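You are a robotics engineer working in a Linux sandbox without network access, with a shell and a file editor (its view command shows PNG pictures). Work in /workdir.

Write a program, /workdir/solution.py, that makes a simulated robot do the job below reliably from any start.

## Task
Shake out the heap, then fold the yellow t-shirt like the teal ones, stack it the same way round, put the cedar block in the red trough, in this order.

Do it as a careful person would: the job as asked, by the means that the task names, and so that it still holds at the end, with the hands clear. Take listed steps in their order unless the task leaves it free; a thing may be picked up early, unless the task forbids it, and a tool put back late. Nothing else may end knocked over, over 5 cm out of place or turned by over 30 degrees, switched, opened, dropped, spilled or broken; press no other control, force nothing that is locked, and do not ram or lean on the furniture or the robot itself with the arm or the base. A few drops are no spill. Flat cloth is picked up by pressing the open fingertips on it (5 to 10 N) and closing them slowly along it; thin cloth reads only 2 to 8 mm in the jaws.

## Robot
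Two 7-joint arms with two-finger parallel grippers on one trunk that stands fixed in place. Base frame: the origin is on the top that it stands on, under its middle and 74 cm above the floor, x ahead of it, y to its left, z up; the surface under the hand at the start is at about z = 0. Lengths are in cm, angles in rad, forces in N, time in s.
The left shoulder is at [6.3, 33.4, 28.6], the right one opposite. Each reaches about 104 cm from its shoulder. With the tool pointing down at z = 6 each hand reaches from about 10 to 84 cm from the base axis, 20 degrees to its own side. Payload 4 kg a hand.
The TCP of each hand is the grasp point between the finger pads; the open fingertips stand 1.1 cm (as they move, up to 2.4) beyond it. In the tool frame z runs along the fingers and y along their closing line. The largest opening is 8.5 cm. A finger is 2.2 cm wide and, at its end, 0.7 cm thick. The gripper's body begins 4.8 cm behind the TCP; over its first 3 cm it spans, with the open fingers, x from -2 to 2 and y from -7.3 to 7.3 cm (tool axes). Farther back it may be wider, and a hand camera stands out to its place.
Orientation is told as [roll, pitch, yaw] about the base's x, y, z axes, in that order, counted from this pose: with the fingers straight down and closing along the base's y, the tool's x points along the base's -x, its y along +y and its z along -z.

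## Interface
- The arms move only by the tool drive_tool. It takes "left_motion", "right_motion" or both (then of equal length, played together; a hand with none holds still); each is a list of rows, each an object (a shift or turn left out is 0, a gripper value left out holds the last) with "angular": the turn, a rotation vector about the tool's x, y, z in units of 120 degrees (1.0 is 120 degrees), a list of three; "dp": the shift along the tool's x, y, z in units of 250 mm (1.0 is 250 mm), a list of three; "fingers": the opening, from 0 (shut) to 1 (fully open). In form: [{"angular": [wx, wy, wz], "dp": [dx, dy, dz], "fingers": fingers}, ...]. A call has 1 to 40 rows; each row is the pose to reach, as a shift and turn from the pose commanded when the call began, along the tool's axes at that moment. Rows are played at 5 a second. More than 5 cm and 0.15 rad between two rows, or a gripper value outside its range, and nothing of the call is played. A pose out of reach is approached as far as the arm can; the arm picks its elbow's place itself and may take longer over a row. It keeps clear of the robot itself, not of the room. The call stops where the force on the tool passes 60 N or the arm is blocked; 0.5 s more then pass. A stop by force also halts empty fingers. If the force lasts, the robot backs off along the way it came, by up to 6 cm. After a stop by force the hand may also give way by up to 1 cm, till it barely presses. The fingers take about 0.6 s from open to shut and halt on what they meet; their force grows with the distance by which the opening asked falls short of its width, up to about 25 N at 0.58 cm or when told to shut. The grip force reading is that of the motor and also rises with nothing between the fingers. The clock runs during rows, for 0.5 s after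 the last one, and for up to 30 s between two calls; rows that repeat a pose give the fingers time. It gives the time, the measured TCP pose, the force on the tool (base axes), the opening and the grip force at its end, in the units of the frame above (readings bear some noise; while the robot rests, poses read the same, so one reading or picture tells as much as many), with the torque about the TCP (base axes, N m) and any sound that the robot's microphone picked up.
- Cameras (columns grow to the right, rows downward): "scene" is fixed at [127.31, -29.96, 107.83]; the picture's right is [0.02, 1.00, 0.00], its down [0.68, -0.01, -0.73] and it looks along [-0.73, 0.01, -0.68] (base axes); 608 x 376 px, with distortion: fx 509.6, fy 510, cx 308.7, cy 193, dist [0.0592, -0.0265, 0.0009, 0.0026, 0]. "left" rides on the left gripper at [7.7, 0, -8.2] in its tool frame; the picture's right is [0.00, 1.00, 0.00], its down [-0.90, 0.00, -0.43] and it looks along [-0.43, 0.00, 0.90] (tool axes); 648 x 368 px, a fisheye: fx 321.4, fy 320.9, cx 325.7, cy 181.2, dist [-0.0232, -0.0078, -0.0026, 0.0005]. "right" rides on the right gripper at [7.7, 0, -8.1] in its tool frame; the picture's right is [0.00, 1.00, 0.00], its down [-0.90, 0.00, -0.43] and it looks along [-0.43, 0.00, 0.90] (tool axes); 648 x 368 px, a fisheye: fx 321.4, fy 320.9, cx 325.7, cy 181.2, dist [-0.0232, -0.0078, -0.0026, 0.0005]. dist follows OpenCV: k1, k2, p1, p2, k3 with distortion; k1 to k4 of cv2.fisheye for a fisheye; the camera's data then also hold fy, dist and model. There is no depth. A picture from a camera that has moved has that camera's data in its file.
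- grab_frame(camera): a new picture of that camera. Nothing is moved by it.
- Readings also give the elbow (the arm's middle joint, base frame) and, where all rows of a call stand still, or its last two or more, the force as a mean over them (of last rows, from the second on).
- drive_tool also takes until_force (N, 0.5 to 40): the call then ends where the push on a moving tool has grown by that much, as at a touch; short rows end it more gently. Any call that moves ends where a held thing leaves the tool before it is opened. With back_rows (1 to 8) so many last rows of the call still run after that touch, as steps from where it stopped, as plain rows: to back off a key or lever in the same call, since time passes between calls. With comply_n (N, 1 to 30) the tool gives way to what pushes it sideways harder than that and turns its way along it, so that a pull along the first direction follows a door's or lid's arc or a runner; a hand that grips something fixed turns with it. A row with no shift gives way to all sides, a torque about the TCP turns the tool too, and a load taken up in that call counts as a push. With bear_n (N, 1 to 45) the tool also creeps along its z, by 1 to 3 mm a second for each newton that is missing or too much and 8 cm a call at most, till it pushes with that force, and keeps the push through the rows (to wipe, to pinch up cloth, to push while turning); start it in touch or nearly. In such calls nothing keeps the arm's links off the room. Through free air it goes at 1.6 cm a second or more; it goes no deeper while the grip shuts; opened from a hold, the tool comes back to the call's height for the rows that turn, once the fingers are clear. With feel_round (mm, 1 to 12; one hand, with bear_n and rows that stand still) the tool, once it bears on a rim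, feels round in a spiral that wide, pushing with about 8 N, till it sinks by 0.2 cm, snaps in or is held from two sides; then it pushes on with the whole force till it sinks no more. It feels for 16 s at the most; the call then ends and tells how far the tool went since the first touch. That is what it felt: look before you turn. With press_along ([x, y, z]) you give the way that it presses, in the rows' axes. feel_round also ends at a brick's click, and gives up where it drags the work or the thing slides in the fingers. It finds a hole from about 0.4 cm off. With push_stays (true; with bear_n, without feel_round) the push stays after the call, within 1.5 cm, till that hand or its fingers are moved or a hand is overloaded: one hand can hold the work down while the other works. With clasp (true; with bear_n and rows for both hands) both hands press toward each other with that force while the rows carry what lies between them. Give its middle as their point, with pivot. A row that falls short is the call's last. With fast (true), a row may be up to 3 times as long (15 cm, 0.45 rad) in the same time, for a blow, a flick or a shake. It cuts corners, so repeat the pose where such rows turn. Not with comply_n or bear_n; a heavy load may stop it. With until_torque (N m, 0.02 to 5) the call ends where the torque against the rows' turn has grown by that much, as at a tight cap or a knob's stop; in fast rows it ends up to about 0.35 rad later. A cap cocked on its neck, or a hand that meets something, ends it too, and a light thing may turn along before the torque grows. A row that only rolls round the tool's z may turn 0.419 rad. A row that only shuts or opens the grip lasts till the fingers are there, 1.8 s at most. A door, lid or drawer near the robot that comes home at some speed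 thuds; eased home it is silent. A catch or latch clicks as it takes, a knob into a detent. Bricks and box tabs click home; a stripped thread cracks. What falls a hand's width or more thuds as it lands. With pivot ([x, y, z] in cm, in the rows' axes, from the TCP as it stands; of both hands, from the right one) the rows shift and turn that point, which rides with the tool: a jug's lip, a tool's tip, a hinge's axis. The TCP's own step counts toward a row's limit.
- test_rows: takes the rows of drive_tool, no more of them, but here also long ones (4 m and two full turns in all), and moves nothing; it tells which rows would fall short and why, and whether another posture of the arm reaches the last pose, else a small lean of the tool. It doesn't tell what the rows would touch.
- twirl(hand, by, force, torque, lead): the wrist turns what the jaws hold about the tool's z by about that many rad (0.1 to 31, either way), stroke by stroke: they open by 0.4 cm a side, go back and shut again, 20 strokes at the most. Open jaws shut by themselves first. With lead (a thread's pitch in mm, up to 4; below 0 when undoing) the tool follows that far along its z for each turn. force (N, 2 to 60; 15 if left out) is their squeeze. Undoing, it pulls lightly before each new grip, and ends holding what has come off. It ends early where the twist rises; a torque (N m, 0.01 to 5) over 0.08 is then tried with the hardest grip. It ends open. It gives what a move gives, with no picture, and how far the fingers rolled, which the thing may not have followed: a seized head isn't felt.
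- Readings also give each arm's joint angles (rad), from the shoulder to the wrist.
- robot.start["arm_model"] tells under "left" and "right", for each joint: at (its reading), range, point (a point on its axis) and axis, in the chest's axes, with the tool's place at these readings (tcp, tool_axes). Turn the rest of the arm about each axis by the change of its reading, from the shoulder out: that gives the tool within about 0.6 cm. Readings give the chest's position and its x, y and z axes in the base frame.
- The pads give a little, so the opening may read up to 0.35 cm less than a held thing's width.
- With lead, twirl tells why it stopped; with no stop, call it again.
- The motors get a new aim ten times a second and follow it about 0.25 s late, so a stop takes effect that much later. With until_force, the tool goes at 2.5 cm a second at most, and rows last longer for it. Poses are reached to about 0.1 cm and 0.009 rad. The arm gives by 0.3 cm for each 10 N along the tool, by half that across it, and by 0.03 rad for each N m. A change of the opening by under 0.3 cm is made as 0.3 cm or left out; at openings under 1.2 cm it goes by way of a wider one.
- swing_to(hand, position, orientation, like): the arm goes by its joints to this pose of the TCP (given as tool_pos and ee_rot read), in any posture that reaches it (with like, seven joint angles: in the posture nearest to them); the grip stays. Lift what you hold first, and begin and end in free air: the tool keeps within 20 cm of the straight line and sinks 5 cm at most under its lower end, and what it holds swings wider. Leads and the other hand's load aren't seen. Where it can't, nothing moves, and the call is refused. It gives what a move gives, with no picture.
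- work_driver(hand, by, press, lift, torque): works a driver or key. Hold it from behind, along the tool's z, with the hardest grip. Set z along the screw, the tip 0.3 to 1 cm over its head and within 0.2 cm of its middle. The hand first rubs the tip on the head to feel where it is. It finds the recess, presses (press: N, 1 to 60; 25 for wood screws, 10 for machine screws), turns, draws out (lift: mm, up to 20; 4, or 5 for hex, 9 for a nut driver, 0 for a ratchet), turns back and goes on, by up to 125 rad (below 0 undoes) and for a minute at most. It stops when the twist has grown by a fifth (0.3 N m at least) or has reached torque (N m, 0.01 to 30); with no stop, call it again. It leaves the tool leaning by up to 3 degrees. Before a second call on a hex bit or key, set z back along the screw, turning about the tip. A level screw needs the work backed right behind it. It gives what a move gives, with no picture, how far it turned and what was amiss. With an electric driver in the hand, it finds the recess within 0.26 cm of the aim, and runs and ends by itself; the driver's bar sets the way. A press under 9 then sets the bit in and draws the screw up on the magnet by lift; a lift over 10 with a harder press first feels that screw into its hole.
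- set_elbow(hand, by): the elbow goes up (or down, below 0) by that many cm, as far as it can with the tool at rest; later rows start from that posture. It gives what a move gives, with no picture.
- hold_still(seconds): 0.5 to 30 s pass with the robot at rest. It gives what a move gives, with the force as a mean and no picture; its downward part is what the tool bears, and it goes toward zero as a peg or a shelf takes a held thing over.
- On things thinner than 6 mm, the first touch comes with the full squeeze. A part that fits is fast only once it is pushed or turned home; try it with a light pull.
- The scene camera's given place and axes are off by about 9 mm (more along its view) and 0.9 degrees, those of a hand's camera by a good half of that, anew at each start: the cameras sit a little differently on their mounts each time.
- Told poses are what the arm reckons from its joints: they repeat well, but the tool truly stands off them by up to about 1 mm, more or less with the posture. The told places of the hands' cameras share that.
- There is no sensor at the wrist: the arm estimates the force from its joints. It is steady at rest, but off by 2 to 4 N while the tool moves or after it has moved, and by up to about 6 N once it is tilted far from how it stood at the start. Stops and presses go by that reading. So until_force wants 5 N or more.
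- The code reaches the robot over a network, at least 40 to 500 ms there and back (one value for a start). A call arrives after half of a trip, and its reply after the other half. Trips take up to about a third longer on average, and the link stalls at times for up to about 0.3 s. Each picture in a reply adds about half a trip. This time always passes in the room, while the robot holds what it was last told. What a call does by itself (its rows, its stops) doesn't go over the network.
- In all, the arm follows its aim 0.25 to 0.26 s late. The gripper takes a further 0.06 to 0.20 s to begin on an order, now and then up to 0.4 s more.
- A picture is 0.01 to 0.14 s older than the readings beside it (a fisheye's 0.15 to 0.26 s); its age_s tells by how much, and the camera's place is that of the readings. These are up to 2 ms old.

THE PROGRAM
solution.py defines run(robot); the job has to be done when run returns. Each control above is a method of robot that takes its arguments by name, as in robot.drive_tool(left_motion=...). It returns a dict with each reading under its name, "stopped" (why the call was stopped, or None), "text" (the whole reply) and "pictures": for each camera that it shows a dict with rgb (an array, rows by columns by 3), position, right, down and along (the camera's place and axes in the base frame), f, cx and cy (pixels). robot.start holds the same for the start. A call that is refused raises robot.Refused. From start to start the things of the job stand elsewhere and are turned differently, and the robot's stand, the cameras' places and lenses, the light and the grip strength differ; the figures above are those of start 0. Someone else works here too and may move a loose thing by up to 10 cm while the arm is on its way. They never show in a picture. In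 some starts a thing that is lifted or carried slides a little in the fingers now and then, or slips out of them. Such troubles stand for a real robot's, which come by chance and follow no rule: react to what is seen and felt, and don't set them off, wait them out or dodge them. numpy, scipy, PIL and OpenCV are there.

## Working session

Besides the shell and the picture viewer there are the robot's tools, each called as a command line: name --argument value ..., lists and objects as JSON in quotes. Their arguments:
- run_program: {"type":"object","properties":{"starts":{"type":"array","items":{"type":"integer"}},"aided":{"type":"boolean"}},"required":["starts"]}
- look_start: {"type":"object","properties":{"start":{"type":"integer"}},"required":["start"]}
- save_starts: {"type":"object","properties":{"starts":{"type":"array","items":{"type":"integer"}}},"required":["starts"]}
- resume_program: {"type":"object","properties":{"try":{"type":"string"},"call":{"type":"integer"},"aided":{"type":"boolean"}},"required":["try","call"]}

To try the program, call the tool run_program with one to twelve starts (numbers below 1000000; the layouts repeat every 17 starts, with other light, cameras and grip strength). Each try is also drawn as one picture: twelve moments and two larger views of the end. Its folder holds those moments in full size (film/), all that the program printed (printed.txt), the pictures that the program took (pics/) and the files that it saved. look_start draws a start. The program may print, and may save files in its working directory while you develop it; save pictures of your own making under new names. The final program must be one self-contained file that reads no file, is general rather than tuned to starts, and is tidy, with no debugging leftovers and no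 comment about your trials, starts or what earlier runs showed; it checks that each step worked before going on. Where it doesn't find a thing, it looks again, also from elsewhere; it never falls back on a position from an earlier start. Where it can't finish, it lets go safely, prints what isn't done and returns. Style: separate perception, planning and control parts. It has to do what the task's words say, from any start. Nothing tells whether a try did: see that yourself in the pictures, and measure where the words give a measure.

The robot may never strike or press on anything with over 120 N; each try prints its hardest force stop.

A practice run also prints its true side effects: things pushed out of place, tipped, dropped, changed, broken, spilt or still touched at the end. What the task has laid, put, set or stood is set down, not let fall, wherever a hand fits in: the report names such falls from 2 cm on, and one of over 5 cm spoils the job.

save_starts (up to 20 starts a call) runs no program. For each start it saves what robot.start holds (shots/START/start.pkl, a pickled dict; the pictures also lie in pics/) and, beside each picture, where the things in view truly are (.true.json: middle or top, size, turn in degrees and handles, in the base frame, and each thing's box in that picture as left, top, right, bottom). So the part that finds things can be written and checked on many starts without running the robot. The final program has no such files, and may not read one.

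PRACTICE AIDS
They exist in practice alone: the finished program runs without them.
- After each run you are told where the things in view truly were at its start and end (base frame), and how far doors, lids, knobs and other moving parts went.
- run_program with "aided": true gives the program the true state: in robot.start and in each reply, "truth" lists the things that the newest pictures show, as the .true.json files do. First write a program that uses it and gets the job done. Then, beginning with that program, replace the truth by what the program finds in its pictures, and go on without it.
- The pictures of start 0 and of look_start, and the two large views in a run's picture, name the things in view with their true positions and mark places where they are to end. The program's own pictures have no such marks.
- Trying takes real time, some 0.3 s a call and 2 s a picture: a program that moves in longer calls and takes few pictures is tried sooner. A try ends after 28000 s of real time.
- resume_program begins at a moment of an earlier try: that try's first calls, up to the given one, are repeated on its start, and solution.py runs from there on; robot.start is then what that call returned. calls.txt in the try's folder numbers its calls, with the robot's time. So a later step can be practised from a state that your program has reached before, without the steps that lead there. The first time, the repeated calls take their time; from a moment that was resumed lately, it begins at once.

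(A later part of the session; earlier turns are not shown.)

```bash
cd /workdir; cat src/10_geometry.py src/20_perception.py src/25_shirt.py src/27_things.py
```

```text
"""Shake out the yellow t-shirt, fold it like the teal ones, stack it, put the block in the trough.

Lengths are in cm and angles in degrees. A tool pose is [x, y, z, yaw, lean_x, lean_y]: the
fingers point down, turned by yaw, and then lean toward the heading of (lean_x, lean_y).
"""
from collections import namedtuple
from contextlib import suppress
from itertools import chain, combinations_with_replacement, product

import cv2
import numpy as np
from scipy import ndimage, optimize
from scipy.spatial import cKDTree
from scipy.spatial.transform import Rotation

# ======================================================================================
# Geometry of the robot and of its work table
# ======================================================================================

HANDS = ("left", "right")
OTHER = {"left": "right", "right": "left"}
SHOULDER = {"left": np.array([6.0, 33.0]), "right": np.array([6.0, -33.0])}
FINGERS_DOWN = np.diag([-1.0, 1.0, -1.0])
CAMERA_IN_TOOL = np.array([7.7, 0.0, -8.2])
FULL_OPENING = 8.5
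SQUARE = np.array([(-0.5, -0.5), (0.5, -0.5), (0.5, 0.5), (-0.5, 0.5)])


def unit(angle):
    return np.array([np.cos(np.radians(angle)), np.sin(np.radians(angle))])


def heading(vector):
    return float(np.degrees(np.arctan2(vector[1], vector[0])))


def length(vector):
    return np.linalg.norm(vector, axis=-1)


def normed(vector):
    return np.asarray(vector, float) / max(length(vector), 1e-9)


def left_of(vector):
    return np.array([-vector[1], vector[0]])


def nearest_turn(angle, to, period=360.0):
    """The angle, shifted by whole periods to lie nearest to another one."""
    return to + (angle - to + period / 2) % period - period / 2


def turned(points, angle):
    cos, sin = np.cos(np.radians(angle)), np.sin(np.radians(angle))
    return np.stack([cos * points[..., 0] - sin * points[..., 1],
                     sin * points[..., 0] + cos * points[..., 1]], axis=-1)


def resample(polygon, spacing):
    closed = np.vstack([polygon, polygon[:1]])
    run = np.r_[0.0, np.cumsum(length(np.diff(closed, axis=0)))]
    stations = np.arange(0.0, run[-1], spacing)
    return np.column_stack([np.interp(stations, run, closed[:, k]) for k in (0, 1)])


class Region:
    """A polygon that tells how far points lie outside it (below 0: inside)."""

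    def __init__(self, polygon, cell=0.2, margin=15.0):
        self.corner, self.cell = polygon.min(axis=0) - margin, cell
        columns, rows = ((np.ptp(polygon, axis=0) + 2 * margin) / cell).astype(int)
        mask = cv2.fillPoly(np.zeros((rows, columns), np.uint8),
                            [np.round((polygon - self.corner) / cell).astype(np.int32)], 1)
        self.field = cell * (ndimage.distance_transform_edt(1 - mask)
                             - ndimage.distance_transform_edt(mask))

    def outside(self, points):
        cells = (np.asarray(points) - self.corner) / self.cell
        return ndimage.map_coordinates(self.field, [cells[..., 1], cells[..., 0]], order=1,
                                       mode="nearest")


class Frame:
    """A place and direction on the table; y points to the collar."""

    def __init__(self, origin, up):
        self.origin, self.up = np.asarray(origin, float), normed(up)
        self.across = -left_of(self.up)

    def to_base(self, points):
        return self.origin + self.direction(points)

    def direction(self, vectors):
        return np.asarray(vectors, float) @ np.array([self.across, self.up])

    def to_local(self, points):
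        return (np.asarray(points) - self.origin) @ np.array([self.across, self.up]).T


# The robot is mounted aslant on its table: U runs along the table, V across it.
U, V = unit(-45.0), unit(45.0)
FAR_EDGE = 50.0  # along V; beyond it furniture stands higher than the table


def table_point(u, v):
    return u * U + v * V


def pose(xy, z, yaw, lean=(0.0, 0.0)):
    return np.array([xy[0], xy[1], z, yaw, lean[0], lean[1]], float)


def at_height(tool_pose, z):
    return np.r_[tool_pose[:2], z, tool_pose[3:]]


def shifted(tool_pose, shift):
    return tool_pose + np.r_[shift, np.zeros(6 - len(shift))]


def lean_matrix(lean):
    return Rotation.from_rotvec([lean[1], -lean[0], 0.0], degrees=True).as_matrix()


def tool_axes(tool_pose):
    spin = Rotation.from_euler("z", tool_pose[3], degrees=True).as_matrix()
    return lean_matrix(tool_pose[4:]) @ spin @ FINGERS_DOWN


def tip_reach(opening):
    """How far the fingertips stand beyond the TCP; they swing on an arc as they close."""
    link = 5.7
    return 2.4 - link + np.sqrt(link ** 2 - (opening / 2 - 0.55) ** 2)


# ======================================================================================
# Perception: top views and the yellow cloth
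# ======================================================================================

def project(camera, points):
    """Pixel columns and rows of points in the base frame; negative where out of view."""
    ray = np.asarray(points, float) - camera["position"]
    x, y, z = (ray @ np.asarray(camera[axis]) for axis in ("right", "down", "along"))
    k = camera["dist"]
    if camera["model"] == "fisheye":
        radius = np.maximum(np.hypot(x, y), 1e-9)
        angle = np.arctan2(radius, z)
        scale = angle * np.polyval([k[3], k[2], k[1], k[0], 1.0], angle ** 2) / radius
        a, b, seen = x * scale, y * scale, angle < 1.05
    else:
        x, y = x / np.maximum(z, 1e-6), y / np.maximum(z, 1e-6)
        r2 = x * x + y * y
        scale = np.polyval([k[4], k[1], k[0], 1.0], r2)
        a = x * scale + 2 * k[2] * x * y + k[3] * (r2 + 2 * x * x)
        b = y * scale + 2 * k[3] * x * y + k[2] * (r2 + 2 * y * y)
        seen = r2 < 1.5
    return (np.where(seen, camera["f"] * a + camera["cx"], -99.0),
            np.where(seen, camera["fy"] * b + camera["cy"], -99.0))


class TopView:
    """A picture redrawn as a map of one level plane, with U to the right and V upward."""

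    def __init__(self, camera, centre, half_size, z, cell=0.15):
        self.camera, self.cell, self.z = camera, cell, z
        half_u, half_v = np.broadcast_to(half_size, 2)
        self.origin = np.asarray(centre) - half_u * U + half_v * V
        rows, columns = np.mgrid[:int(2 * half_v / cell), :int(2 * half_u / cell)]
        self.xy = self.to_base(np.dstack([columns, rows]))
        source = project(camera, np.dstack([self.xy, np.full(rows.shape, z)]))
        self.rgb = cv2.remap(np.ascontiguousarray(camera["rgb"]), source[0].astype(np.float32),
                             source[1].astype(np.float32), cv2.INTER_LINEAR)
        smooth = cv2.GaussianBlur(self.rgb.astype(np.float32), (0, 0), 0.8)
        red, green, blue = np.moveaxis(np.log(smooth + 4.0), 2, 0)
        self.lit, self.glaring = smooth.max(axis=2) > 35, smooth[..., 1] > 190
        self.red_clipped, self.burnt_out = smooth[..., 0] > 240, smooth[..., :2].min(axis=2) > 249
        self.redness, self.warmth = self._against_wood(red - green, green - blue)

    def _against_wood(self, redness, warmth):
        """Tells colours as differences from the table's, which takes out the camera's cast."""
        wood = self.lit & (redness > 0.03) & (redness < 0.45) & (warmth > 0.1)
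        wood &= (warmth - redness > -0.1) & (warmth - redness < 0.36)
        if not wood.any():
            return redness - 0.17, warmth - 0.3
        return redness - np.median(redness[wood]), warmth - np.median(warmth[wood])

    def to_base(self, cells):
        cells = np.asarray(cells, float) * self.cell
        return self.origin + cells[..., :1] * U - cells[..., 1:] * V

    def to_cells(self, points):
        offset = (np.asarray(points) - self.origin) / self.cell
        return np.stack([offset @ U, -offset @ V], axis=-1)

    def sample(self, layer, points):
        cells = self.to_cells(points)
        return ndimage.map_coordinates(layer.astype(np.float32, copy=False),
                                       [cells[..., 1], cells[..., 0]], order=1, mode="nearest")

    def area(self, mask):
        return float(np.count_nonzero(mask)) * self.cell ** 2

    def morph(self, mask, operation, diameter):
        size = int(diameter / self.cell) | 1
        kernel = cv2.getStructuringElement(cv2.MORPH_ELLIPSE, (size, size))
        return cv2.morphologyEx(mask.astype(np.uint8), operation, kernel) > 0

    def blobs(self, mask, least_area):
        """The filled connected parts of a mask, largest first."""
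        contours, _ = cv2.findContours(mask.astype(np.uint8), cv2.RETR_EXTERNAL,
                                       cv2.CHAIN_APPROX_NONE)
        large = [c for c in contours if cv2.contourArea(c) * self.cell ** 2 >= least_area]
        return [cv2.drawContours(np.zeros(mask.shape, np.uint8), [c], 0, 1, -1) > 0
                for c in sorted(large, key=cv2.contourArea, reverse=True)]

    def outline(self, blob):
        contours, _ = cv2.findContours(blob.astype(np.uint8), cv2.RETR_EXTERNAL,
                                       cv2.CHAIN_APPROX_NONE)
        return self.to_base(max(contours, key=len)[:, 0])

    def hull(self, mask):
        corners = cv2.convexHull(cv2.findNonZero(mask.astype(np.uint8)))
        return cv2.fillConvexPoly(np.zeros(mask.shape, np.uint8), corners, 1) > 0

    def rectangle(self, blob):
        """The frame (y along the long side) and the size of the least box round a blob."""
        centre, (first, second), angle = cv2.minAreaRect(self.outline(blob).astype(np.float32))
        return Frame(centre, unit(angle + 90.0 * (second > first))), np.sort([first, second])


class Cloth:
    """The yellow shirt as a top view shows it."""

    def __init__(self, view, mask, printed):
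        self.view, self.mask, self.printed = view, mask, printed
        self.points = view.xy[mask]
        outline = ndimage.gaussian_filter1d(view.outline(mask), 1.5, axis=0, mode="wrap")
        self.edge, self.region = resample(outline, 1.0), Region(outline)
        self.area = view.area(mask)
        self.centre = self.points.mean(axis=0)
        self.print_place = view.xy[printed].mean(axis=0) if view.area(printed) > 3.0 else None

    def bluntness(self, points, radius=4.0):
        """The share of cloth in a disc round each point: 0.5 at a straight edge, less at a tip."""
        coarse = self.view.xy[::3, ::3][self.mask[::3, ::3]]
        count = cKDTree(coarse).query_ball_point(points, radius, return_length=True)
        return count * (3 * self.view.cell) ** 2 / (np.pi * radius ** 2)

    def inward(self, point, radius=4.0):
        """The direction from a point of the outline into the cloth."""
        distance = length(self.points - point)
        return normed(self.points[distance < distance.min() + radius].mean(axis=0) - point)

    def reach(self, point, direction):
        """How far the cloth extends from a point in a direction."""
        offsets = self.points - point
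        return (offsets[abs(offsets @ left_of(direction)) < 0.5] @ direction).max(initial=-99.0)


def find_cloth(view):
    """The yellow shirt, together with its red print and the parts that glare has bleached."""
    yellow = view.lit & (view.warmth - view.redness > 0.2)
    yellow &= (view.redness < 0.17) & (view.redness > -0.35)
    yellow = view.morph(yellow, cv2.MORPH_OPEN, 0.5)
    parts = view.blobs(yellow, 60.0)
    if not parts:
        return None
    pale = view.glaring & (view.redness < -0.06) & (view.warmth - view.redness > 0.04)
    pale = view.morph(pale | view.burnt_out | yellow, cv2.MORPH_OPEN, 0.8)
    yellow |= pale & view.morph(view.hull(parts[0]), cv2.MORPH_DILATE, 2.0)
    red = view.lit & (view.redness > view.warmth + 0.25)
    red &= view.redness > np.where(view.red_clipped, 0.05, 0.3)
    rim = view.morph(view.blobs(yellow, 60.0)[0], cv2.MORPH_DILATE, 2.0)
    printed = np.zeros_like(red)
    for patch in view.blobs(red, 0.5):
        if view.area(patch) < 60.0 and view.sample(rim, view.outline(patch)).mean() > 0.5:
            printed |= patch
    joined = view.morph(yellow | printed, cv2.MORPH_CLOSE, 1.3)
    return Cloth(view, view.blobs(joined, 60.0)[0], printed)


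# ======================================================================================
# Perception: how the shirt lies
# ======================================================================================

# The shirt's pattern: x across from its middle, y from the hem to the collar.
HALF_PATTERN = np.array([(0, 0), (14.3, 0), (14.3, 22), (17.7, 23), (22, 29.8), (14, 34.3),
                         (4.7, 38.5), (2.5, 37.6), (0, 37.4)], float)
SHIRT_LENGTH = HALF_PATTERN[:, 1].max()
PATTERN = np.vstack([HALF_PATTERN, HALF_PATTERN[-2:0:-1] * [-1, 1]])
PATTERN_EDGE, PATTERN_REGION = resample(PATTERN, 1.0), Region(PATTERN)
BODY_EDGE = PATTERN_EDGE[(PATTERN_EDGE[:, 1] < 17.0) | (abs(PATTERN_EDGE[:, 0]) < 10.0)]
PATTERN_MIDDLE, PRINT_PLACE = np.array([0.0, 20.0]), np.array([0.0, 26.3])
FLAT_AREA = 1000.0  # the least area of a shirt that lies spread out


class Layout:
    """The pattern lying on the table with at most one fold.

    Its numbers are the place (x, y) and heading of the fold line, with the cloth on its left, the
    line's heading in the pattern, and its distance from the pattern's middle. A table of such
    numbers stands for many layouts at once.
    """

    def __init__(self, numbers):
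        self.numbers = np.asarray(numbers, float)
        spread = self.numbers[..., None, :]
        self.place, self.line, self.slant = spread[..., :2], spread[..., 2], spread[..., 3]
        self.offset = spread[..., 4:] * [0.0, 1.0]

    def from_fold(self, pattern_points):
        return turned(np.asarray(pattern_points) - PATTERN_MIDDLE, -self.slant) + self.offset

    def to_base(self, pattern_points):
        local = self.from_fold(pattern_points)
        local[..., 1] = abs(local[..., 1])
        return self.place + turned(local, self.line)

    def _outside_pattern(self, local):
        return PATTERN_REGION.outside(turned(local - self.offset, self.slant) + PATTERN_MIDDLE)

    def outside(self, points):
        local = turned(points - self.place, -self.line)
        layers = np.minimum(self._outside_pattern(local), self._outside_pattern(local * [1, -1]))
        return np.maximum(layers, -local[..., 1])

    def lies_free(self, pattern_points):
        """Whether a pinch at these points would catch no other part of the shirt."""
        local = self.from_fold(pattern_points)
        return (abs(local[..., 1]) < 2.5) | (self._outside_pattern(local * [1, -1]) > 2.0)

    def misfit(self, cloth, thinning=1):
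        parts = [self.outside(cloth.edge[::thinning]),
                 np.maximum(cloth.region.outside(self.to_base(PATTERN_EDGE[::thinning])), 0.0)]
        if cloth.print_place is not None:
            off = length(self.to_base([PRINT_PLACE]) - cloth.print_place)
            parts += [np.maximum(off - 2.0, 0.0)] * (20 // thinning)
        return np.concatenate(parts, axis=-1)

    def cost(self, cloth, thinning=1):
        return np.mean(np.sqrt(1.0 + self.misfit(cloth, thinning) ** 2) - 1.0, axis=-1)


def fit_layouts(cloth):
    """Layouts that explain the outline, best first."""
    hull = cv2.convexHull(cloth.edge.astype(np.float32))
    corners = cv2.approxPolyDP(hull, 1.5, True)[:, 0]
    shapes = np.array([(0, 0, 0, slant, offset) for slant in range(0, 360, 10)
                       for offset in np.arange(0.5, 26.0, 1.5)])
    inner = np.mgrid[-22:23:2, 1:39:2].reshape(2, -1).T
    middles = Layout(shapes).to_base(inner[PATTERN_REGION.outside(inner) < 0]).mean(axis=1)
    guesses = []
    for first, second in zip(corners, np.roll(corners, -1, axis=0)):
        along = normed(second - first)
        for slide in (-2.5, 0.0, 2.5) if length(second - first) > 12.0 else ():
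            station = (cloth.centre - first) @ along + slide - middles[:, :1]
            guesses.append(np.c_[first + station * along, shapes[:, 2] + heading(along), shapes[:, 3:]])
    if not guesses:
        return []
    guesses = np.vstack(guesses)
    costs, fits = Layout(guesses).cost(cloth, 4), []
    for _ in range(8):
        guess = guesses[costs.argmin()]
        alike = (guesses[:, 2] == guess[2]) & (abs(nearest_turn(guesses[:, 3] - guess[3], 0)) < 25)
        costs[alike] = np.inf
        fits.append(Layout(optimize.least_squares(
            lambda numbers: Layout(numbers).misfit(cloth), guess, loss="soft_l1",
            x_scale=[1, 1, 4, 4, 1], max_nfev=25).x))
    return sorted(fits, key=lambda layout: layout.cost(cloth))


def recognise(cloth):
    """The layout that the shirt lies in, unless it is too crumpled to tell."""
    layouts = fit_layouts(cloth) if cloth.area > 560.0 else []
    highest_cost = 0.8 if cloth.area > 850.0 else 0.5
    return layouts[0] if layouts and layouts[0].cost(cloth) < highest_cost else None


def fit_body(cloth, layout):
    """A flat shirt's frame, from the hem's middle to the collar's, and its edges' worst misfit."""
    def misfit(numbers):
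        marks = BODY_EDGE + np.outer(BODY_EDGE[:, 1] > 30.0, [numbers[3], 0.0])
        return cloth.region.outside(Frame(numbers[:2], unit(numbers[2])).to_base(marks))

    belly, chest = layout.to_base([(0, 10), (0, 20)])
    best = optimize.least_squares(misfit, np.r_[2 * belly - chest, heading(chest - belly), 0.0],
                                  loss="soft_l1", f_scale=0.5, x_scale=[1, 1, 4, 1]).x
    collar = Frame(best[:2], unit(best[2])).direction([best[3], SHIRT_LENGTH])
    return Frame(best[:2], collar), max(np.percentile(abs(misfit(best)), 96), abs(best[3]) / 1.5)


class Packet:
    """A folded shirt, fitted to an outline; its frame stands in its middle."""

    def __init__(self, outline, collar_guess):
        edge = resample(outline, 0.5)

        def misfit(numbers):
            local = Frame(numbers[:2], unit(numbers[2])).to_local(edge)
            half_width, half_length, collar = numbers[3:]
            shoulders = PATTERN_REGION.outside(np.maximum(
                local + [-collar, SHIRT_LENGTH - half_length], [-np.inf, PATTERN_MIDDLE[1]]))
            return np.max([abs(local[:, 0]) - half_width, -half_length - local[:, 1], shoulders], axis=0)

        extent = np.ptp(Frame((0, 0), collar_guess).to_local(edge), axis=0)
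        guess = np.r_[edge.mean(axis=0), heading(collar_guess), extent / 2 - 0.5, 0]
        best = optimize.least_squares(lambda numbers: np.r_[misfit(numbers), 0.3 * numbers[5]], guess,
                                      loss="soft_l1", f_scale=0.5, x_scale=[1, 1, 4, 1, 1, 1]).x
        self.frame, self.size = Frame(best[:2], unit(best[2])), 2 * best[3:5]
        self.ragged = float(abs(misfit(best)).max())


# ======================================================================================
# Perception: the pile, the trough, the block and the camera's mount
# ======================================================================================

def find_pile(view):
    """The outline of the teal pile."""
    piles = view.blobs(view.lit & (view.redness < -0.5), 100.0)
    return view.outline(piles[0]) if piles else None


def find_pile_print(view):
    """The place of the red print on the top teal shirt."""
    for pile in view.blobs(view.lit & (view.redness < -0.5), 100.0):
        for patch in view.blobs(pile & (view.redness > 0.0), 8.0):
            return view.xy[patch].mean(axis=0)
    return None


def find_trough(view):
    """The frame and size of the trough's red floor, which a thing in it may cut in two."""
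    red = view.morph(view.lit & (view.redness > 0.7) & (view.warmth < 0.1), cv2.MORPH_OPEN, 1.5)
    parts = view.blobs(red, 15.0)
    for first, second in combinations_with_replacement(parts, 2):
        frame, size = view.rectangle(first | second)
        if 4.5 < size[0] < 8.5 and 20.0 < size[1] < 26.0:
            return frame, size
    return None


BLOCK_SIZE, BLOCK_HEIGHT = np.array([3.6, 5.0]), 2.4


def find_block(view):
    """The frame of the cedar block; y runs along its long side."""
    brown = view.lit & (view.redness < 0.72) & (view.warmth > -0.08)
    brown &= view.warmth < np.minimum(view.redness, 0.3)
    found = []
    for least_redness in (0.1, 0.14, 0.18, 0.23):
        cedar = view.morph(brown & (view.redness > least_redness), cv2.MORPH_OPEN, 1.2)
        for blob in view.blobs(cedar, 9.0):
            frame, size = view.rectangle(blob)
            off = abs(size - BLOCK_SIZE).max() + 4.0 * (1.0 - view.area(blob) / size.prod())
            if off < 2.0 and np.percentile(view.redness[blob], 80) > 0.2:
                found.append((off, frame))
    return min(found, key=lambda item: item[0])[1] if found else None


def find_clutter(view):
    """Points of the orange napkin."""
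    orange = view.lit & (view.redness > 0.17) & (view.warmth > 0.32)
    return view.xy[view.morph(orange, cv2.MORPH_OPEN, 0.6)][::7]


def remounted(camera, error):
    """The camera's data after a shift and a turn, both given in its own axes."""
    axes = np.column_stack([camera[axis] for axis in ("right", "down", "along")])
    right, down, along = (axes @ Rotation.from_rotvec(error[3:], degrees=True).as_matrix()).T
    return {**camera, "position": camera["position"] + axes @ error[:3],
            "right": right, "down": down, "along": along}


def fit_mount(sightings):
    """A camera's mounting error, from (camera, place) sightings of one landmark.

    Also gives the landmark and the mean misfit in pixels.
    """
    def misfit(numbers):
        return np.concatenate([np.subtract(project(remounted(camera, numbers[:6]), numbers[6:]),
                                           project(camera, place)) for camera, place in sightings])

    best = optimize.least_squares(lambda numbers: np.r_[misfit(numbers), 1.5 * numbers[:6]],
                                  np.r_[np.zeros(6), sightings[0][1]], loss="soft_l1").x
    return best[:6], best[6:], float(abs(misfit(best)).mean())
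```

```bash
cd /workdir; cat src/30_reach.py src/32_plans.py
```

```text
# ======================================================================================
# Planning: reach, room and grips
# ======================================================================================

UPPER_ARM, FOREARM, HAND_LENGTH, SHOULDER_HEIGHT = 42.1, 31.4, 31.0, 28.6
HAND_SPHERES = np.array([(0, 0, -1, 3), (0, 4.5, -6.5, 2.8), (0, -4.5, -6.5, 2.8), (8.5, 3, -10, 3),
                         (8.5, -3, -10, 3), (0, 0, -12, 4.8), (0, 0, -18, 4.8), (0, 0, -25, 4.8),
                         (0, 0, -31, 5.5)], float)
POSTS = (((0.0, 0.0), 7.0, 10.0), ((0.0, 0.0), 3.5, 200.0),
         (SHOULDER["left"], 7.0, 36.0), (SHOULDER["right"], 7.0, 36.0))


def easy_yaw(hand, xy):
    """The yaw at which the last joint stands in the middle of its range."""
    return heading(np.asarray(xy[:2]) - SHOULDER[hand]) + 180.0


def in_reach(hand, tool_pose):
    fingers = tool_axes(tool_pose)[:, 2]
    wrist = tool_pose[:3] - HAND_LENGTH * fingers - np.r_[SHOULDER[hand], SHOULDER_HEIGHT]
    span = length(wrist)
    if not 25.0 < span < 72.0 or abs(tool_pose[3] - heading(wrist) - 180.0) > 165.0:
        return False
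    rise = np.arcsin(wrist[2] / span) - np.arccos(
        (FOREARM ** 2 + span ** 2 - UPPER_ARM ** 2) / (2 * FOREARM * span))
    forearm = np.r_[normed(wrist[:2]) * np.cos(rise), np.sin(rise)]
    return forearm @ fingers > np.cos(np.radians(111.0))


def leaned_to_reach(hand, tool_pose):
    """The pose with as little more lean as the arm needs to get there."""
    outward = normed(tool_pose[:2] - SHOULDER[hand])
    for lean in sorted(range(-24, 46, 3), key=abs):
        leaned = shifted(tool_pose, np.r_[0, 0, 0, 0, lean * outward])
        if in_reach(hand, leaned):
            return leaned
    return tool_pose


def hand_spheres(tool_pose):
    return tool_pose[:3] + HAND_SPHERES[:, :3] @ tool_axes(tool_pose).T, HAND_SPHERES[:, 3]


def overstep(tool_pose):
    """How far the low parts of a hand reach beyond the table's far edge."""
    centres, radii = hand_spheres(tool_pose)
    return (centres[:, :2] @ V + radii)[centres[:, 2] - radii < 17.0].max(initial=0.0) - FAR_EDGE


def kept_clear(tool_pose, margin):
    return shifted(tool_pose, -max(overstep(tool_pose) + margin, 0.0) * V)


def has_room(tool_pose):
    centres, radii = hand_spheres(tool_pose)
    return overstep(tool_pose) <= 0.0 and not any(
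        ((length(centres[:, :2] - place) < radius + radii) & (centres[:, 2] - radii < height)).any()
        for place, radius, height in POSTS)


def possible(hand, tool_pose):
    return in_reach(hand, tool_pose) and has_room(tool_pose)


def both_possible(poses, least_gap=2.0):
    (left, radii), (right, _) = (hand_spheres(poses[hand]) for hand in HANDS)
    gap = (length(left[:, None] - right) - radii - radii[:, None]).min()
    return gap > least_gap and all(possible(hand, poses[hand]) for hand in HANDS)


def elbow_swing(hand, poses):
    """How many rad a hand's elbow goes outward to leave room for the other hand."""
    if OTHER[hand] not in poses:
        return 0.0
    arm = np.linspace(SHOULDER[hand], poses[hand][:2], 10)[:7]
    return 0.8 if length(arm - poses[OTHER[hand]][:2]).min() < 20.0 else 0.0


def view_pose(target, height, yaw, lean=(0.0, 0.0)):
    """The tool pose that puts its camera above a target."""
    turned_only = pose((0, 0), 0, yaw, lean)
    return shifted(turned_only, np.r_[target, height] - tool_axes(turned_only) @ CAMERA_IN_TOOL)


class Tray:
    """The tray with the pile in one part and the trough as the other."""

    def __init__(self, pile, pile_top, trough, trough_size):
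        self.pile, self.pile_top, self.trough, self.trough_size = pile, pile_top, trough, trough_size
        ends = [pile.frame.to_base(SQUARE * pile.size), trough.to_base(SQUARE * trough_size)]
        local = trough.to_local(np.vstack(ends))
        low, high = local.min(axis=0) - 0.8, local.max(axis=0) + 0.8
        self.region = Region(trough.to_base((low + high) / 2 + SQUARE * (high - low)))

    def wall_distance(self, points):
        """The room round points on the table or in the trough; below 0 elsewhere in the tray."""
        in_trough = (self.trough_size / 2 - abs(self.trough.to_local(points))).min(axis=-1)
        return np.maximum(self.region.outside(points), in_trough)

    def trough_yaw(self):
        """The yaw at which the fingers close along the trough, the camera away from the pile."""
        away = heading(self.trough.origin - self.pile.frame.origin) + 180.0
        return nearest_turn(heading(self.trough.up) + 90.0, away, 180.0)


class Grip:
    """A pinch just inside the cloth's edge, closing across that edge."""

    def __init__(self, edge_point, inward, depth, lean=(0.0, 0.0)):
        self.place, self.inward, self.lean = edge_point + depth * inward, inward, lean

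    @classmethod
    def on(cls, cloth, edge_point, depth=0.9):
        sharpness = max(0.5 - cloth.bluntness(edge_point), 0.0)
        return cls(edge_point, cloth.inward(edge_point), depth + 2.4 * sharpness)

    def poses(self, hand, tray):
        """The tool poses that a hand can pinch in, each with a cost."""
        if tray.region.outside([self.place])[0] < 3.0:
            return []
        easy = easy_yaw(hand, self.place)
        square = nearest_turn(heading(self.inward) + 90.0, easy, 180.0)
        lean = leaned_to_reach(hand, pose(self.place, 2.5, easy, self.lean))[4:]
        if length(lean - self.lean) > 10.0:
            return []
        options = [(abs(skew) * 6.0, pose(self.place, 2.5, square + half + skew, lean))
                   for half in (0, -180, 180) for skew in (0, -10, 10, -22, 22, -40, 40, -65, 65)]
        return [(cost + abs(p[3] - easy), p) for cost, p in options if possible(hand, p)]


class Pinch:
    """The grips and the tool poses of one hand or of both."""

    def __init__(self, grips, poses):
        self.grips, self.poses = grips, poses


class Bar:
    """Two hands that move as if a bar joined them; its heading runs from right to left."""

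    def __init__(self, poses):
        self.first = poses
        between = poses["left"][:2] - poses["right"][:2]
        self.heading, self.span = nearest_turn(heading(between), 90.0), length(between)
        self.middle = poses["right"][:2] + between / 2

    def poses(self, middle, z, bar_heading, span=None, lean=(0.0, 0.0)):
        half = unit(bar_heading) * (span or self.span) / 2
        return {hand: leaned_to_reach(hand, pose(
            middle + side * half, z, self.first[hand][3] + bar_heading - self.heading, lean))
            for hand, side in zip(HANDS, (1, -1))}


def plan_pair(grips, tray, later):
    """A pinch of two grips by both hands such that the poses that follow it are possible too."""
    options = []
    for left, right in (grips, grips[::-1]):
        crossing = abs(nearest_turn(heading(left.place - right.place), 90.0) - 90.0)
        if crossing < 95.0:
            options += [(crossing + a + b, Pinch({"left": left, "right": right}, {"left": p, "right": q}))
                        for a, p in left.poses("left", tray) for b, q in right.poses("right", tray)]
    for _, pinch in sorted(options, key=lambda option: option[0]):
        if both_possible(pinch.poses) and all(map(both_possible, later(pinch))):
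            return pinch
    return None


# ======================================================================================
# Planning: spreading, folding, stacking and the block
# ======================================================================================

class Runway:
    """A line along which cloth that hangs so far below the hands is drawn onto the table."""

    def __init__(self, end, direction, drop, lean=0.0):
        self.direction, self.drop = direction, drop
        self.bar_heading = nearest_turn(heading(direction) + 90.0, 90.0, 180.0)
        self.stations = [(end - (drop - 1.0) * direction, drop + 2.0, 0.0 * direction),
                         (end - 5.0 * direction, 6.0, -lean * direction),
                         (end, 3.0, -lean * direction)]

    def poses(self, bar, span=None, shift=0.0):
        return [bar.poses(xy + shift, z, self.bar_heading, span, lean) for xy, z, lean in self.stations]

    def free_poses(self, bar, span, tray):
        """The poses, with as little shift and slack as it takes to keep both hands clear."""
        shifts = np.arange(-9.0, 9.1, 1.5)
        for u, v, slack in sorted(product(shifts, shifts, (0, 2, 4, 8, 14)),
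                                  key=lambda change: length(change[:2]) + 2.0 * change[2]):
            stations = self.poses(bar, span - slack, table_point(u, v))
            room = tray.region.outside([p[:2] for poses in stations[1:] for p in poses.values()])
            if room.min() > 2.5 and all(both_possible(poses, 0.0) for poses in stations):
                return stations
        return None


# The shirt is folded face down, lying where both hands reach all of it.
WORK_MIDDLE, HEM_PLACE, HEMWARD = table_point(27, 23), table_point(44.5, 29.5), unit(-25.0)
ONE_HAND_WAY = {"left": Runway(table_point(6, 22), -U, 42.0),
                "right": Runway(table_point(53, 27), U, 48.0)}
WIDE_WAY = Runway(table_point(30, 38), V, 34.0)
TURN_OVER_WAY = Runway(table_point(27, 40), unit(50.0), 39.0)

# Places on the pattern by which two hands can hold the shirt spread out.
Hold = namedtuple("Hold", "marks at_corners way")
HOLDS = {"shoulders": Hold([(-11.5, 35.4), (11.5, 35.4)], False,
                           Runway(HEM_PLACE - 34.5 * HEMWARD, -HEMWARD, 36.0)),
         "hem": Hold([(-14.3, 0), (14.3, 0)], True, Runway(HEM_PLACE - HEMWARD, HEMWARD, 37.0, 20.0)),
         "one side": Hold([(14.3, 0), (18.5, 29)], True, TURN_OVER_WAY),
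         "other side": Hold([(-14.3, 0), (-18.5, 29)], True, TURN_OVER_WAY),
         "sleeves": Hold([(-22, 29.8), (22, 29.8)], True, WIDE_WAY)}
Spread = namedtuple("Spread", "name pinch way widest")


def tips_toward(cloth, direction):
    """The outline's points, those first that stand out most in a direction."""
    return cloth.edge[np.argsort(10.0 * cloth.bluntness(cloth.edge) - cloth.edge @ direction)]


def plan_hang(cloth, tray, direction):
    """One hand's pinch of a tip of the cloth."""
    for tip in tips_toward(cloth, direction):
        grip = Grip.on(cloth, tip, 1.2)
        for hand in ("right", "left"):
            options = grip.poses(hand, tray)
            if options:
                return Pinch({hand: grip}, {hand: min(options, key=lambda option: option[0])[1]})
    return None


def plan_lift_from_tray(cloth, tray):
    """A pinch of cloth that lies on the pile or in the trough, clear of the tray's walls."""
    places = [(tray.pile.frame.to_base((x, y)), tray.pile_top + 1.4)
              for x in (-5, 0, 5) for y in (-7, 0, 7)]
    places += [(tray.trough.to_base((0, y)), 2.0) for y in (-7, 0, 7)]
    place, surface = min(places, key=lambda item: cloth.region.outside([item[0]])[0])
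    return pose(place, 24.0, tray.trough_yaw()), surface


def plan_spread(name, grips, tray, way, widest):
    pinch = plan_pair(grips, tray, lambda option: way.poses(Bar(option.poses))[::-2])
    return pinch and Spread(name, pinch, way, widest)


def plan_stretch(cloth, tray):
    """A spread by both ends of a long bundle."""
    grips = [Grip.on(cloth, tips_toward(cloth, side * U)[0], 1.2) for side in (1, -1)]
    return plan_spread("ends", grips, tray, WIDE_WAY, 50.0)


def plan_hold(cloth, layout, tray, name):
    hold, grips = HOLDS[name], []
    if not layout.lies_free(hold.marks).all():
        return None
    for place in layout.to_base(hold.marks):
        distance = length(cloth.edge - place)
        nearest = np.argmin(distance + 14.0 * hold.at_corners * cloth.bluntness(cloth.edge))
        if distance[nearest] > 4.5:
            return None
        grips.append(Grip.on(cloth, cloth.edge[nearest]))
    widest = length(np.subtract(*hold.marks)) + 6.0 if cloth.area > 750.0 else 50.0
    return plan_spread(name, grips, tray, hold.way, None if cloth.area > FLAT_AREA else widest)


def holds_to_try(cloth, layout, last):
    """The holds that bring a shirt nearer to lying flat and face down, best first."""
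    names = list(HOLDS)
    belly, chest = layout.to_base([(0, 10), (0, 20)])
    if cloth.area > FLAT_AREA and cloth.print_place is not None and (belly - chest) @ HEMWARD > 8.0:
        near_side = min(names[2:4], key=lambda name: layout.to_base(HOLDS[name].marks).sum(axis=0) @ V)
        names.insert(0, near_side)
    return [name for name in names if name != last or "side" in name]


HALF_WIDTH_AT_HEM, HALF_WIDTH_AT_CHEST = 7.5, 7.3
LOOSE_FOLD = 1.1  # a fresh fold's outline is so much larger than the pressed pile's
PAT_SPREAD = (0.6, 0.0)  # patting makes it so much wider and longer
PRINT_BELOW_COLLAR = 11.6

# The pinch: its opening, how much cloth it takes, and how the hands splay and tilt toward each other.
# The arc: its height by its radius, its last lean and height, and the stroke that follows it.
FoldStyle = namedtuple("FoldStyle", "opening bite splay tilt arch lean landing wipe")
SIDE_FOLD = FoldStyle(2.4, 1.8, 0.0, 0.0, 0.75, 25.0, 3.4, 0.0)
CROSS_FOLD = FoldStyle(3.0, 2.2, 18.0, 4.0, 0.78, 8.0, 4.2, 3.5)


class Fold:
    """Two hands carry an edge over in an arc, each to its mirror place across the crease."""

    def __init__(self, pinch, radii, direction, style):
        self.pinch, self.radii, self.direction, self.style = pinch, radii, direction, style

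    def poses(self, progress):
        over, up = (1.0 - np.cos(np.pi * progress)) / 2, np.sin(np.pi * progress)
        style, poses = self.style, {}
        for hand, grip in self.pinch.grips.items():
            radius = self.radii[grip]
            poses[hand] = leaned_to_reach(hand, pose(
                grip.place + style.opening / 2 * grip.inward + 2 * radius * over * self.direction,
                2.7 + (style.landing - 2.7) * over + max(style.arch * radius, 3.0) * up,
                self.pinch.poses[hand][3], grip.lean - style.lean * progress * self.direction))
        return poses


def plan_fold(cloth, tray, crease, direction, style):
    """A fold in a direction, about the line through two points."""
    radii, along = {}, normed(crease[1] - crease[0])
    for point, side in zip(crease, (1, -1)):
        reach = cloth.reach(point, -direction)
        grip = Grip(point - reach * direction, turned(direction, side * style.splay),
                    style.bite - style.opening / 2, side * style.tilt * along)
        radii[grip] = reach - style.bite * grip.inward @ direction
    if min(radii.values()) < 1.0:
        return None
    pinch = plan_pair(list(radii), tray, lambda option: [
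        Fold(option, radii, direction, style).poses(progress) for progress in (1.0, 0.5)])
    return pinch and Fold(pinch, radii, direction, style)


def plan_side_fold(cloth, shirt, tray, side):
    crease = shirt.to_base([(side * HALF_WIDTH_AT_HEM, 2.2), (side * HALF_WIDTH_AT_CHEST, 28.5)])
    return plan_fold(cloth, tray, crease, -side * shirt.across, SIDE_FOLD)


def plan_cross_fold(cloth, strip, tray):
    """The shoulders are pinched between the collar and the side creases, which are too stiff."""
    x = strip.size[0] / 2 - 2.0
    crease = strip.frame.to_base([(-x, -1.3), (x, -1.3)])
    return plan_fold(cloth, tray, crease, -strip.frame.up, CROSS_FOLD)


def foldable_frame(cloth, layout, tray, tries):
    """The shirt's frame if it lies flat, face down and in reach; many tries make it less fussy."""
    if cloth.area < FLAT_AREA or cloth.print_place is not None:
        return None
    shirt, misfit = fit_body(cloth, layout)
    sleeves = min(cloth.reach(shirt.to_base((0, 28.5)), side * shirt.across) for side in (1, -1))
    ease = 0.2 * max(tries - 3, 0)
    if misfit > 1.2 + ease or sleeves < 16.0 - ease or shirt.up @ HEMWARD > -0.9:
        return None
    return shirt if all(plan_side_fold(cloth, shirt, tray, side) for side in (1, -1)) else None


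def side_is_folded(cloth, shirt, side):
    edge = [cloth.reach(shirt.to_base((0, y)), side * shirt.across) for y in range(2, 35, 2)]
    return 6.3 < min(edge) and max(edge) < 10.3


def untidiness(cloth, packet, pile, growth=0.0):
    """By how many cm a folded shirt's worst feature exceeds what still counts as neat."""
    if cloth.print_place is None:
        return np.inf
    print_off = packet.frame.to_local(cloth.print_place) - (0.0, packet.size[1] / 2 - PRINT_BELOW_COLLAR)
    sticking_out = (abs(packet.frame.to_local(cloth.edge)) - packet.size / 2).max()
    size_off = abs(packet.size + growth - pile.size - LOOSE_FOLD).max()
    return max(size_off - 1.3, *(abs(print_off) - (1.4, 1.5)), sticking_out - 1.1, packet.ragged - 1.7)


def misplacement(packet, pile):
    """By how many cm a stacked shirt's worst corner exceeds what still counts as flush."""
    corners = pile.frame.to_local(packet.frame.to_base(SQUARE * packet.size))
    return abs(corners - SQUARE * (pile.size + LOOSE_FOLD)).max() - 1.8


class Carry:
    """Both hands take a packet by its sides, near the collar, and lay it crease first."""

    ROW, DEPTH, TILT, OPENING = 2.6, 1.0, 20.0, 5.4
    LANDING = ((-7.0, 17.0), (-7.0, 15.0), (-2.3, 10.3), (-0.4, 6.5), (-0.4, 3.9))

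    def __init__(self, packet, tray):
        self.frame, self.span, self.tray = packet.frame, packet.size[0] - 2 * self.DEPTH, tray

    def _poses(self, frame, ahead, z, back_lean):
        return {hand: leaned_to_reach(hand, pose(
            frame.to_base((-side * self.span / 2, self.ROW + ahead)), z, heading(frame.up) + 180.0,
            frame.direction((side * self.TILT, -back_lean)))) for hand, side in zip(HANDS, (1, -1))}

    def above_packet(self):
        return self._poses(self.frame, 0.0, 21.0, 22.0)

    def landing(self):
        return [self._poses(self.tray.pile.frame, ahead, self.tray.pile_top + z, 26.0)
                for ahead, z in self.LANDING]


def plan_pats(packet, tray):
    """Poses at which the open fingertips pat the stacked shirt flat, from collar to crease."""
    x, z = packet.size[0] / 2 - 6.5, tray.pile_top + 1.2 + tip_reach(FULL_OPENING)
    return [pose(packet.frame.to_base((side * x, y)), z, heading(packet.frame.up) + 180.0)
            for y in (3.5, 0.8, -1.9, -4.6, -7.0) for side in (1, -1)]


def plan_block_grasp(block, clutter, tray):
    """The pose and the width at which the fingers have most room round the block."""
    options = []
    for width, closing, bonus in zip(BLOCK_SIZE, (block.across, block.up), (0.0, 0.3)):
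        fingers = block.origin + np.outer([-1, 1], closing) * (width / 2 + 1.6)
        room = min(tray.wall_distance(fingers).min(), 3.0,
                   length(fingers[:, None] - clutter).min(initial=9.0))
        away = heading(block.origin - tray.pile.frame.origin) + 180.0
        yaw = nearest_turn(heading(closing) + 90.0, away, 180.0)
        yaw = nearest_turn(yaw, easy_yaw("right", block.origin))
        grasp = pose(block.origin, 0.5 + tip_reach(width), yaw)
        options.append((room + bonus + 9.0 * possible("right", grasp), grasp, width))
    return max(options, key=lambda option: option[0])[1:]


def plan_block_way(grasp, tray):
    """A low way from the grasp, round the stack and along the trough to above its middle."""
    trough, height = tray.trough, grasp[2] + 4.0
    entry = trough.to_base((0.0, np.clip(trough.to_local(grasp[:2])[1], -15.0, 15.0)))
    return [at_height(grasp, height), pose(entry, height, tray.trough_yaw()),
            pose(trough.origin, height - 0.5, tray.trough_yaw())]


def lies_in_trough(block, tray):
    corners = tray.trough.to_local(block.to_base(SQUARE * BLOCK_SIZE))
    return bool((abs(corners) < tray.trough_size / 2 + 0.7).all())
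```

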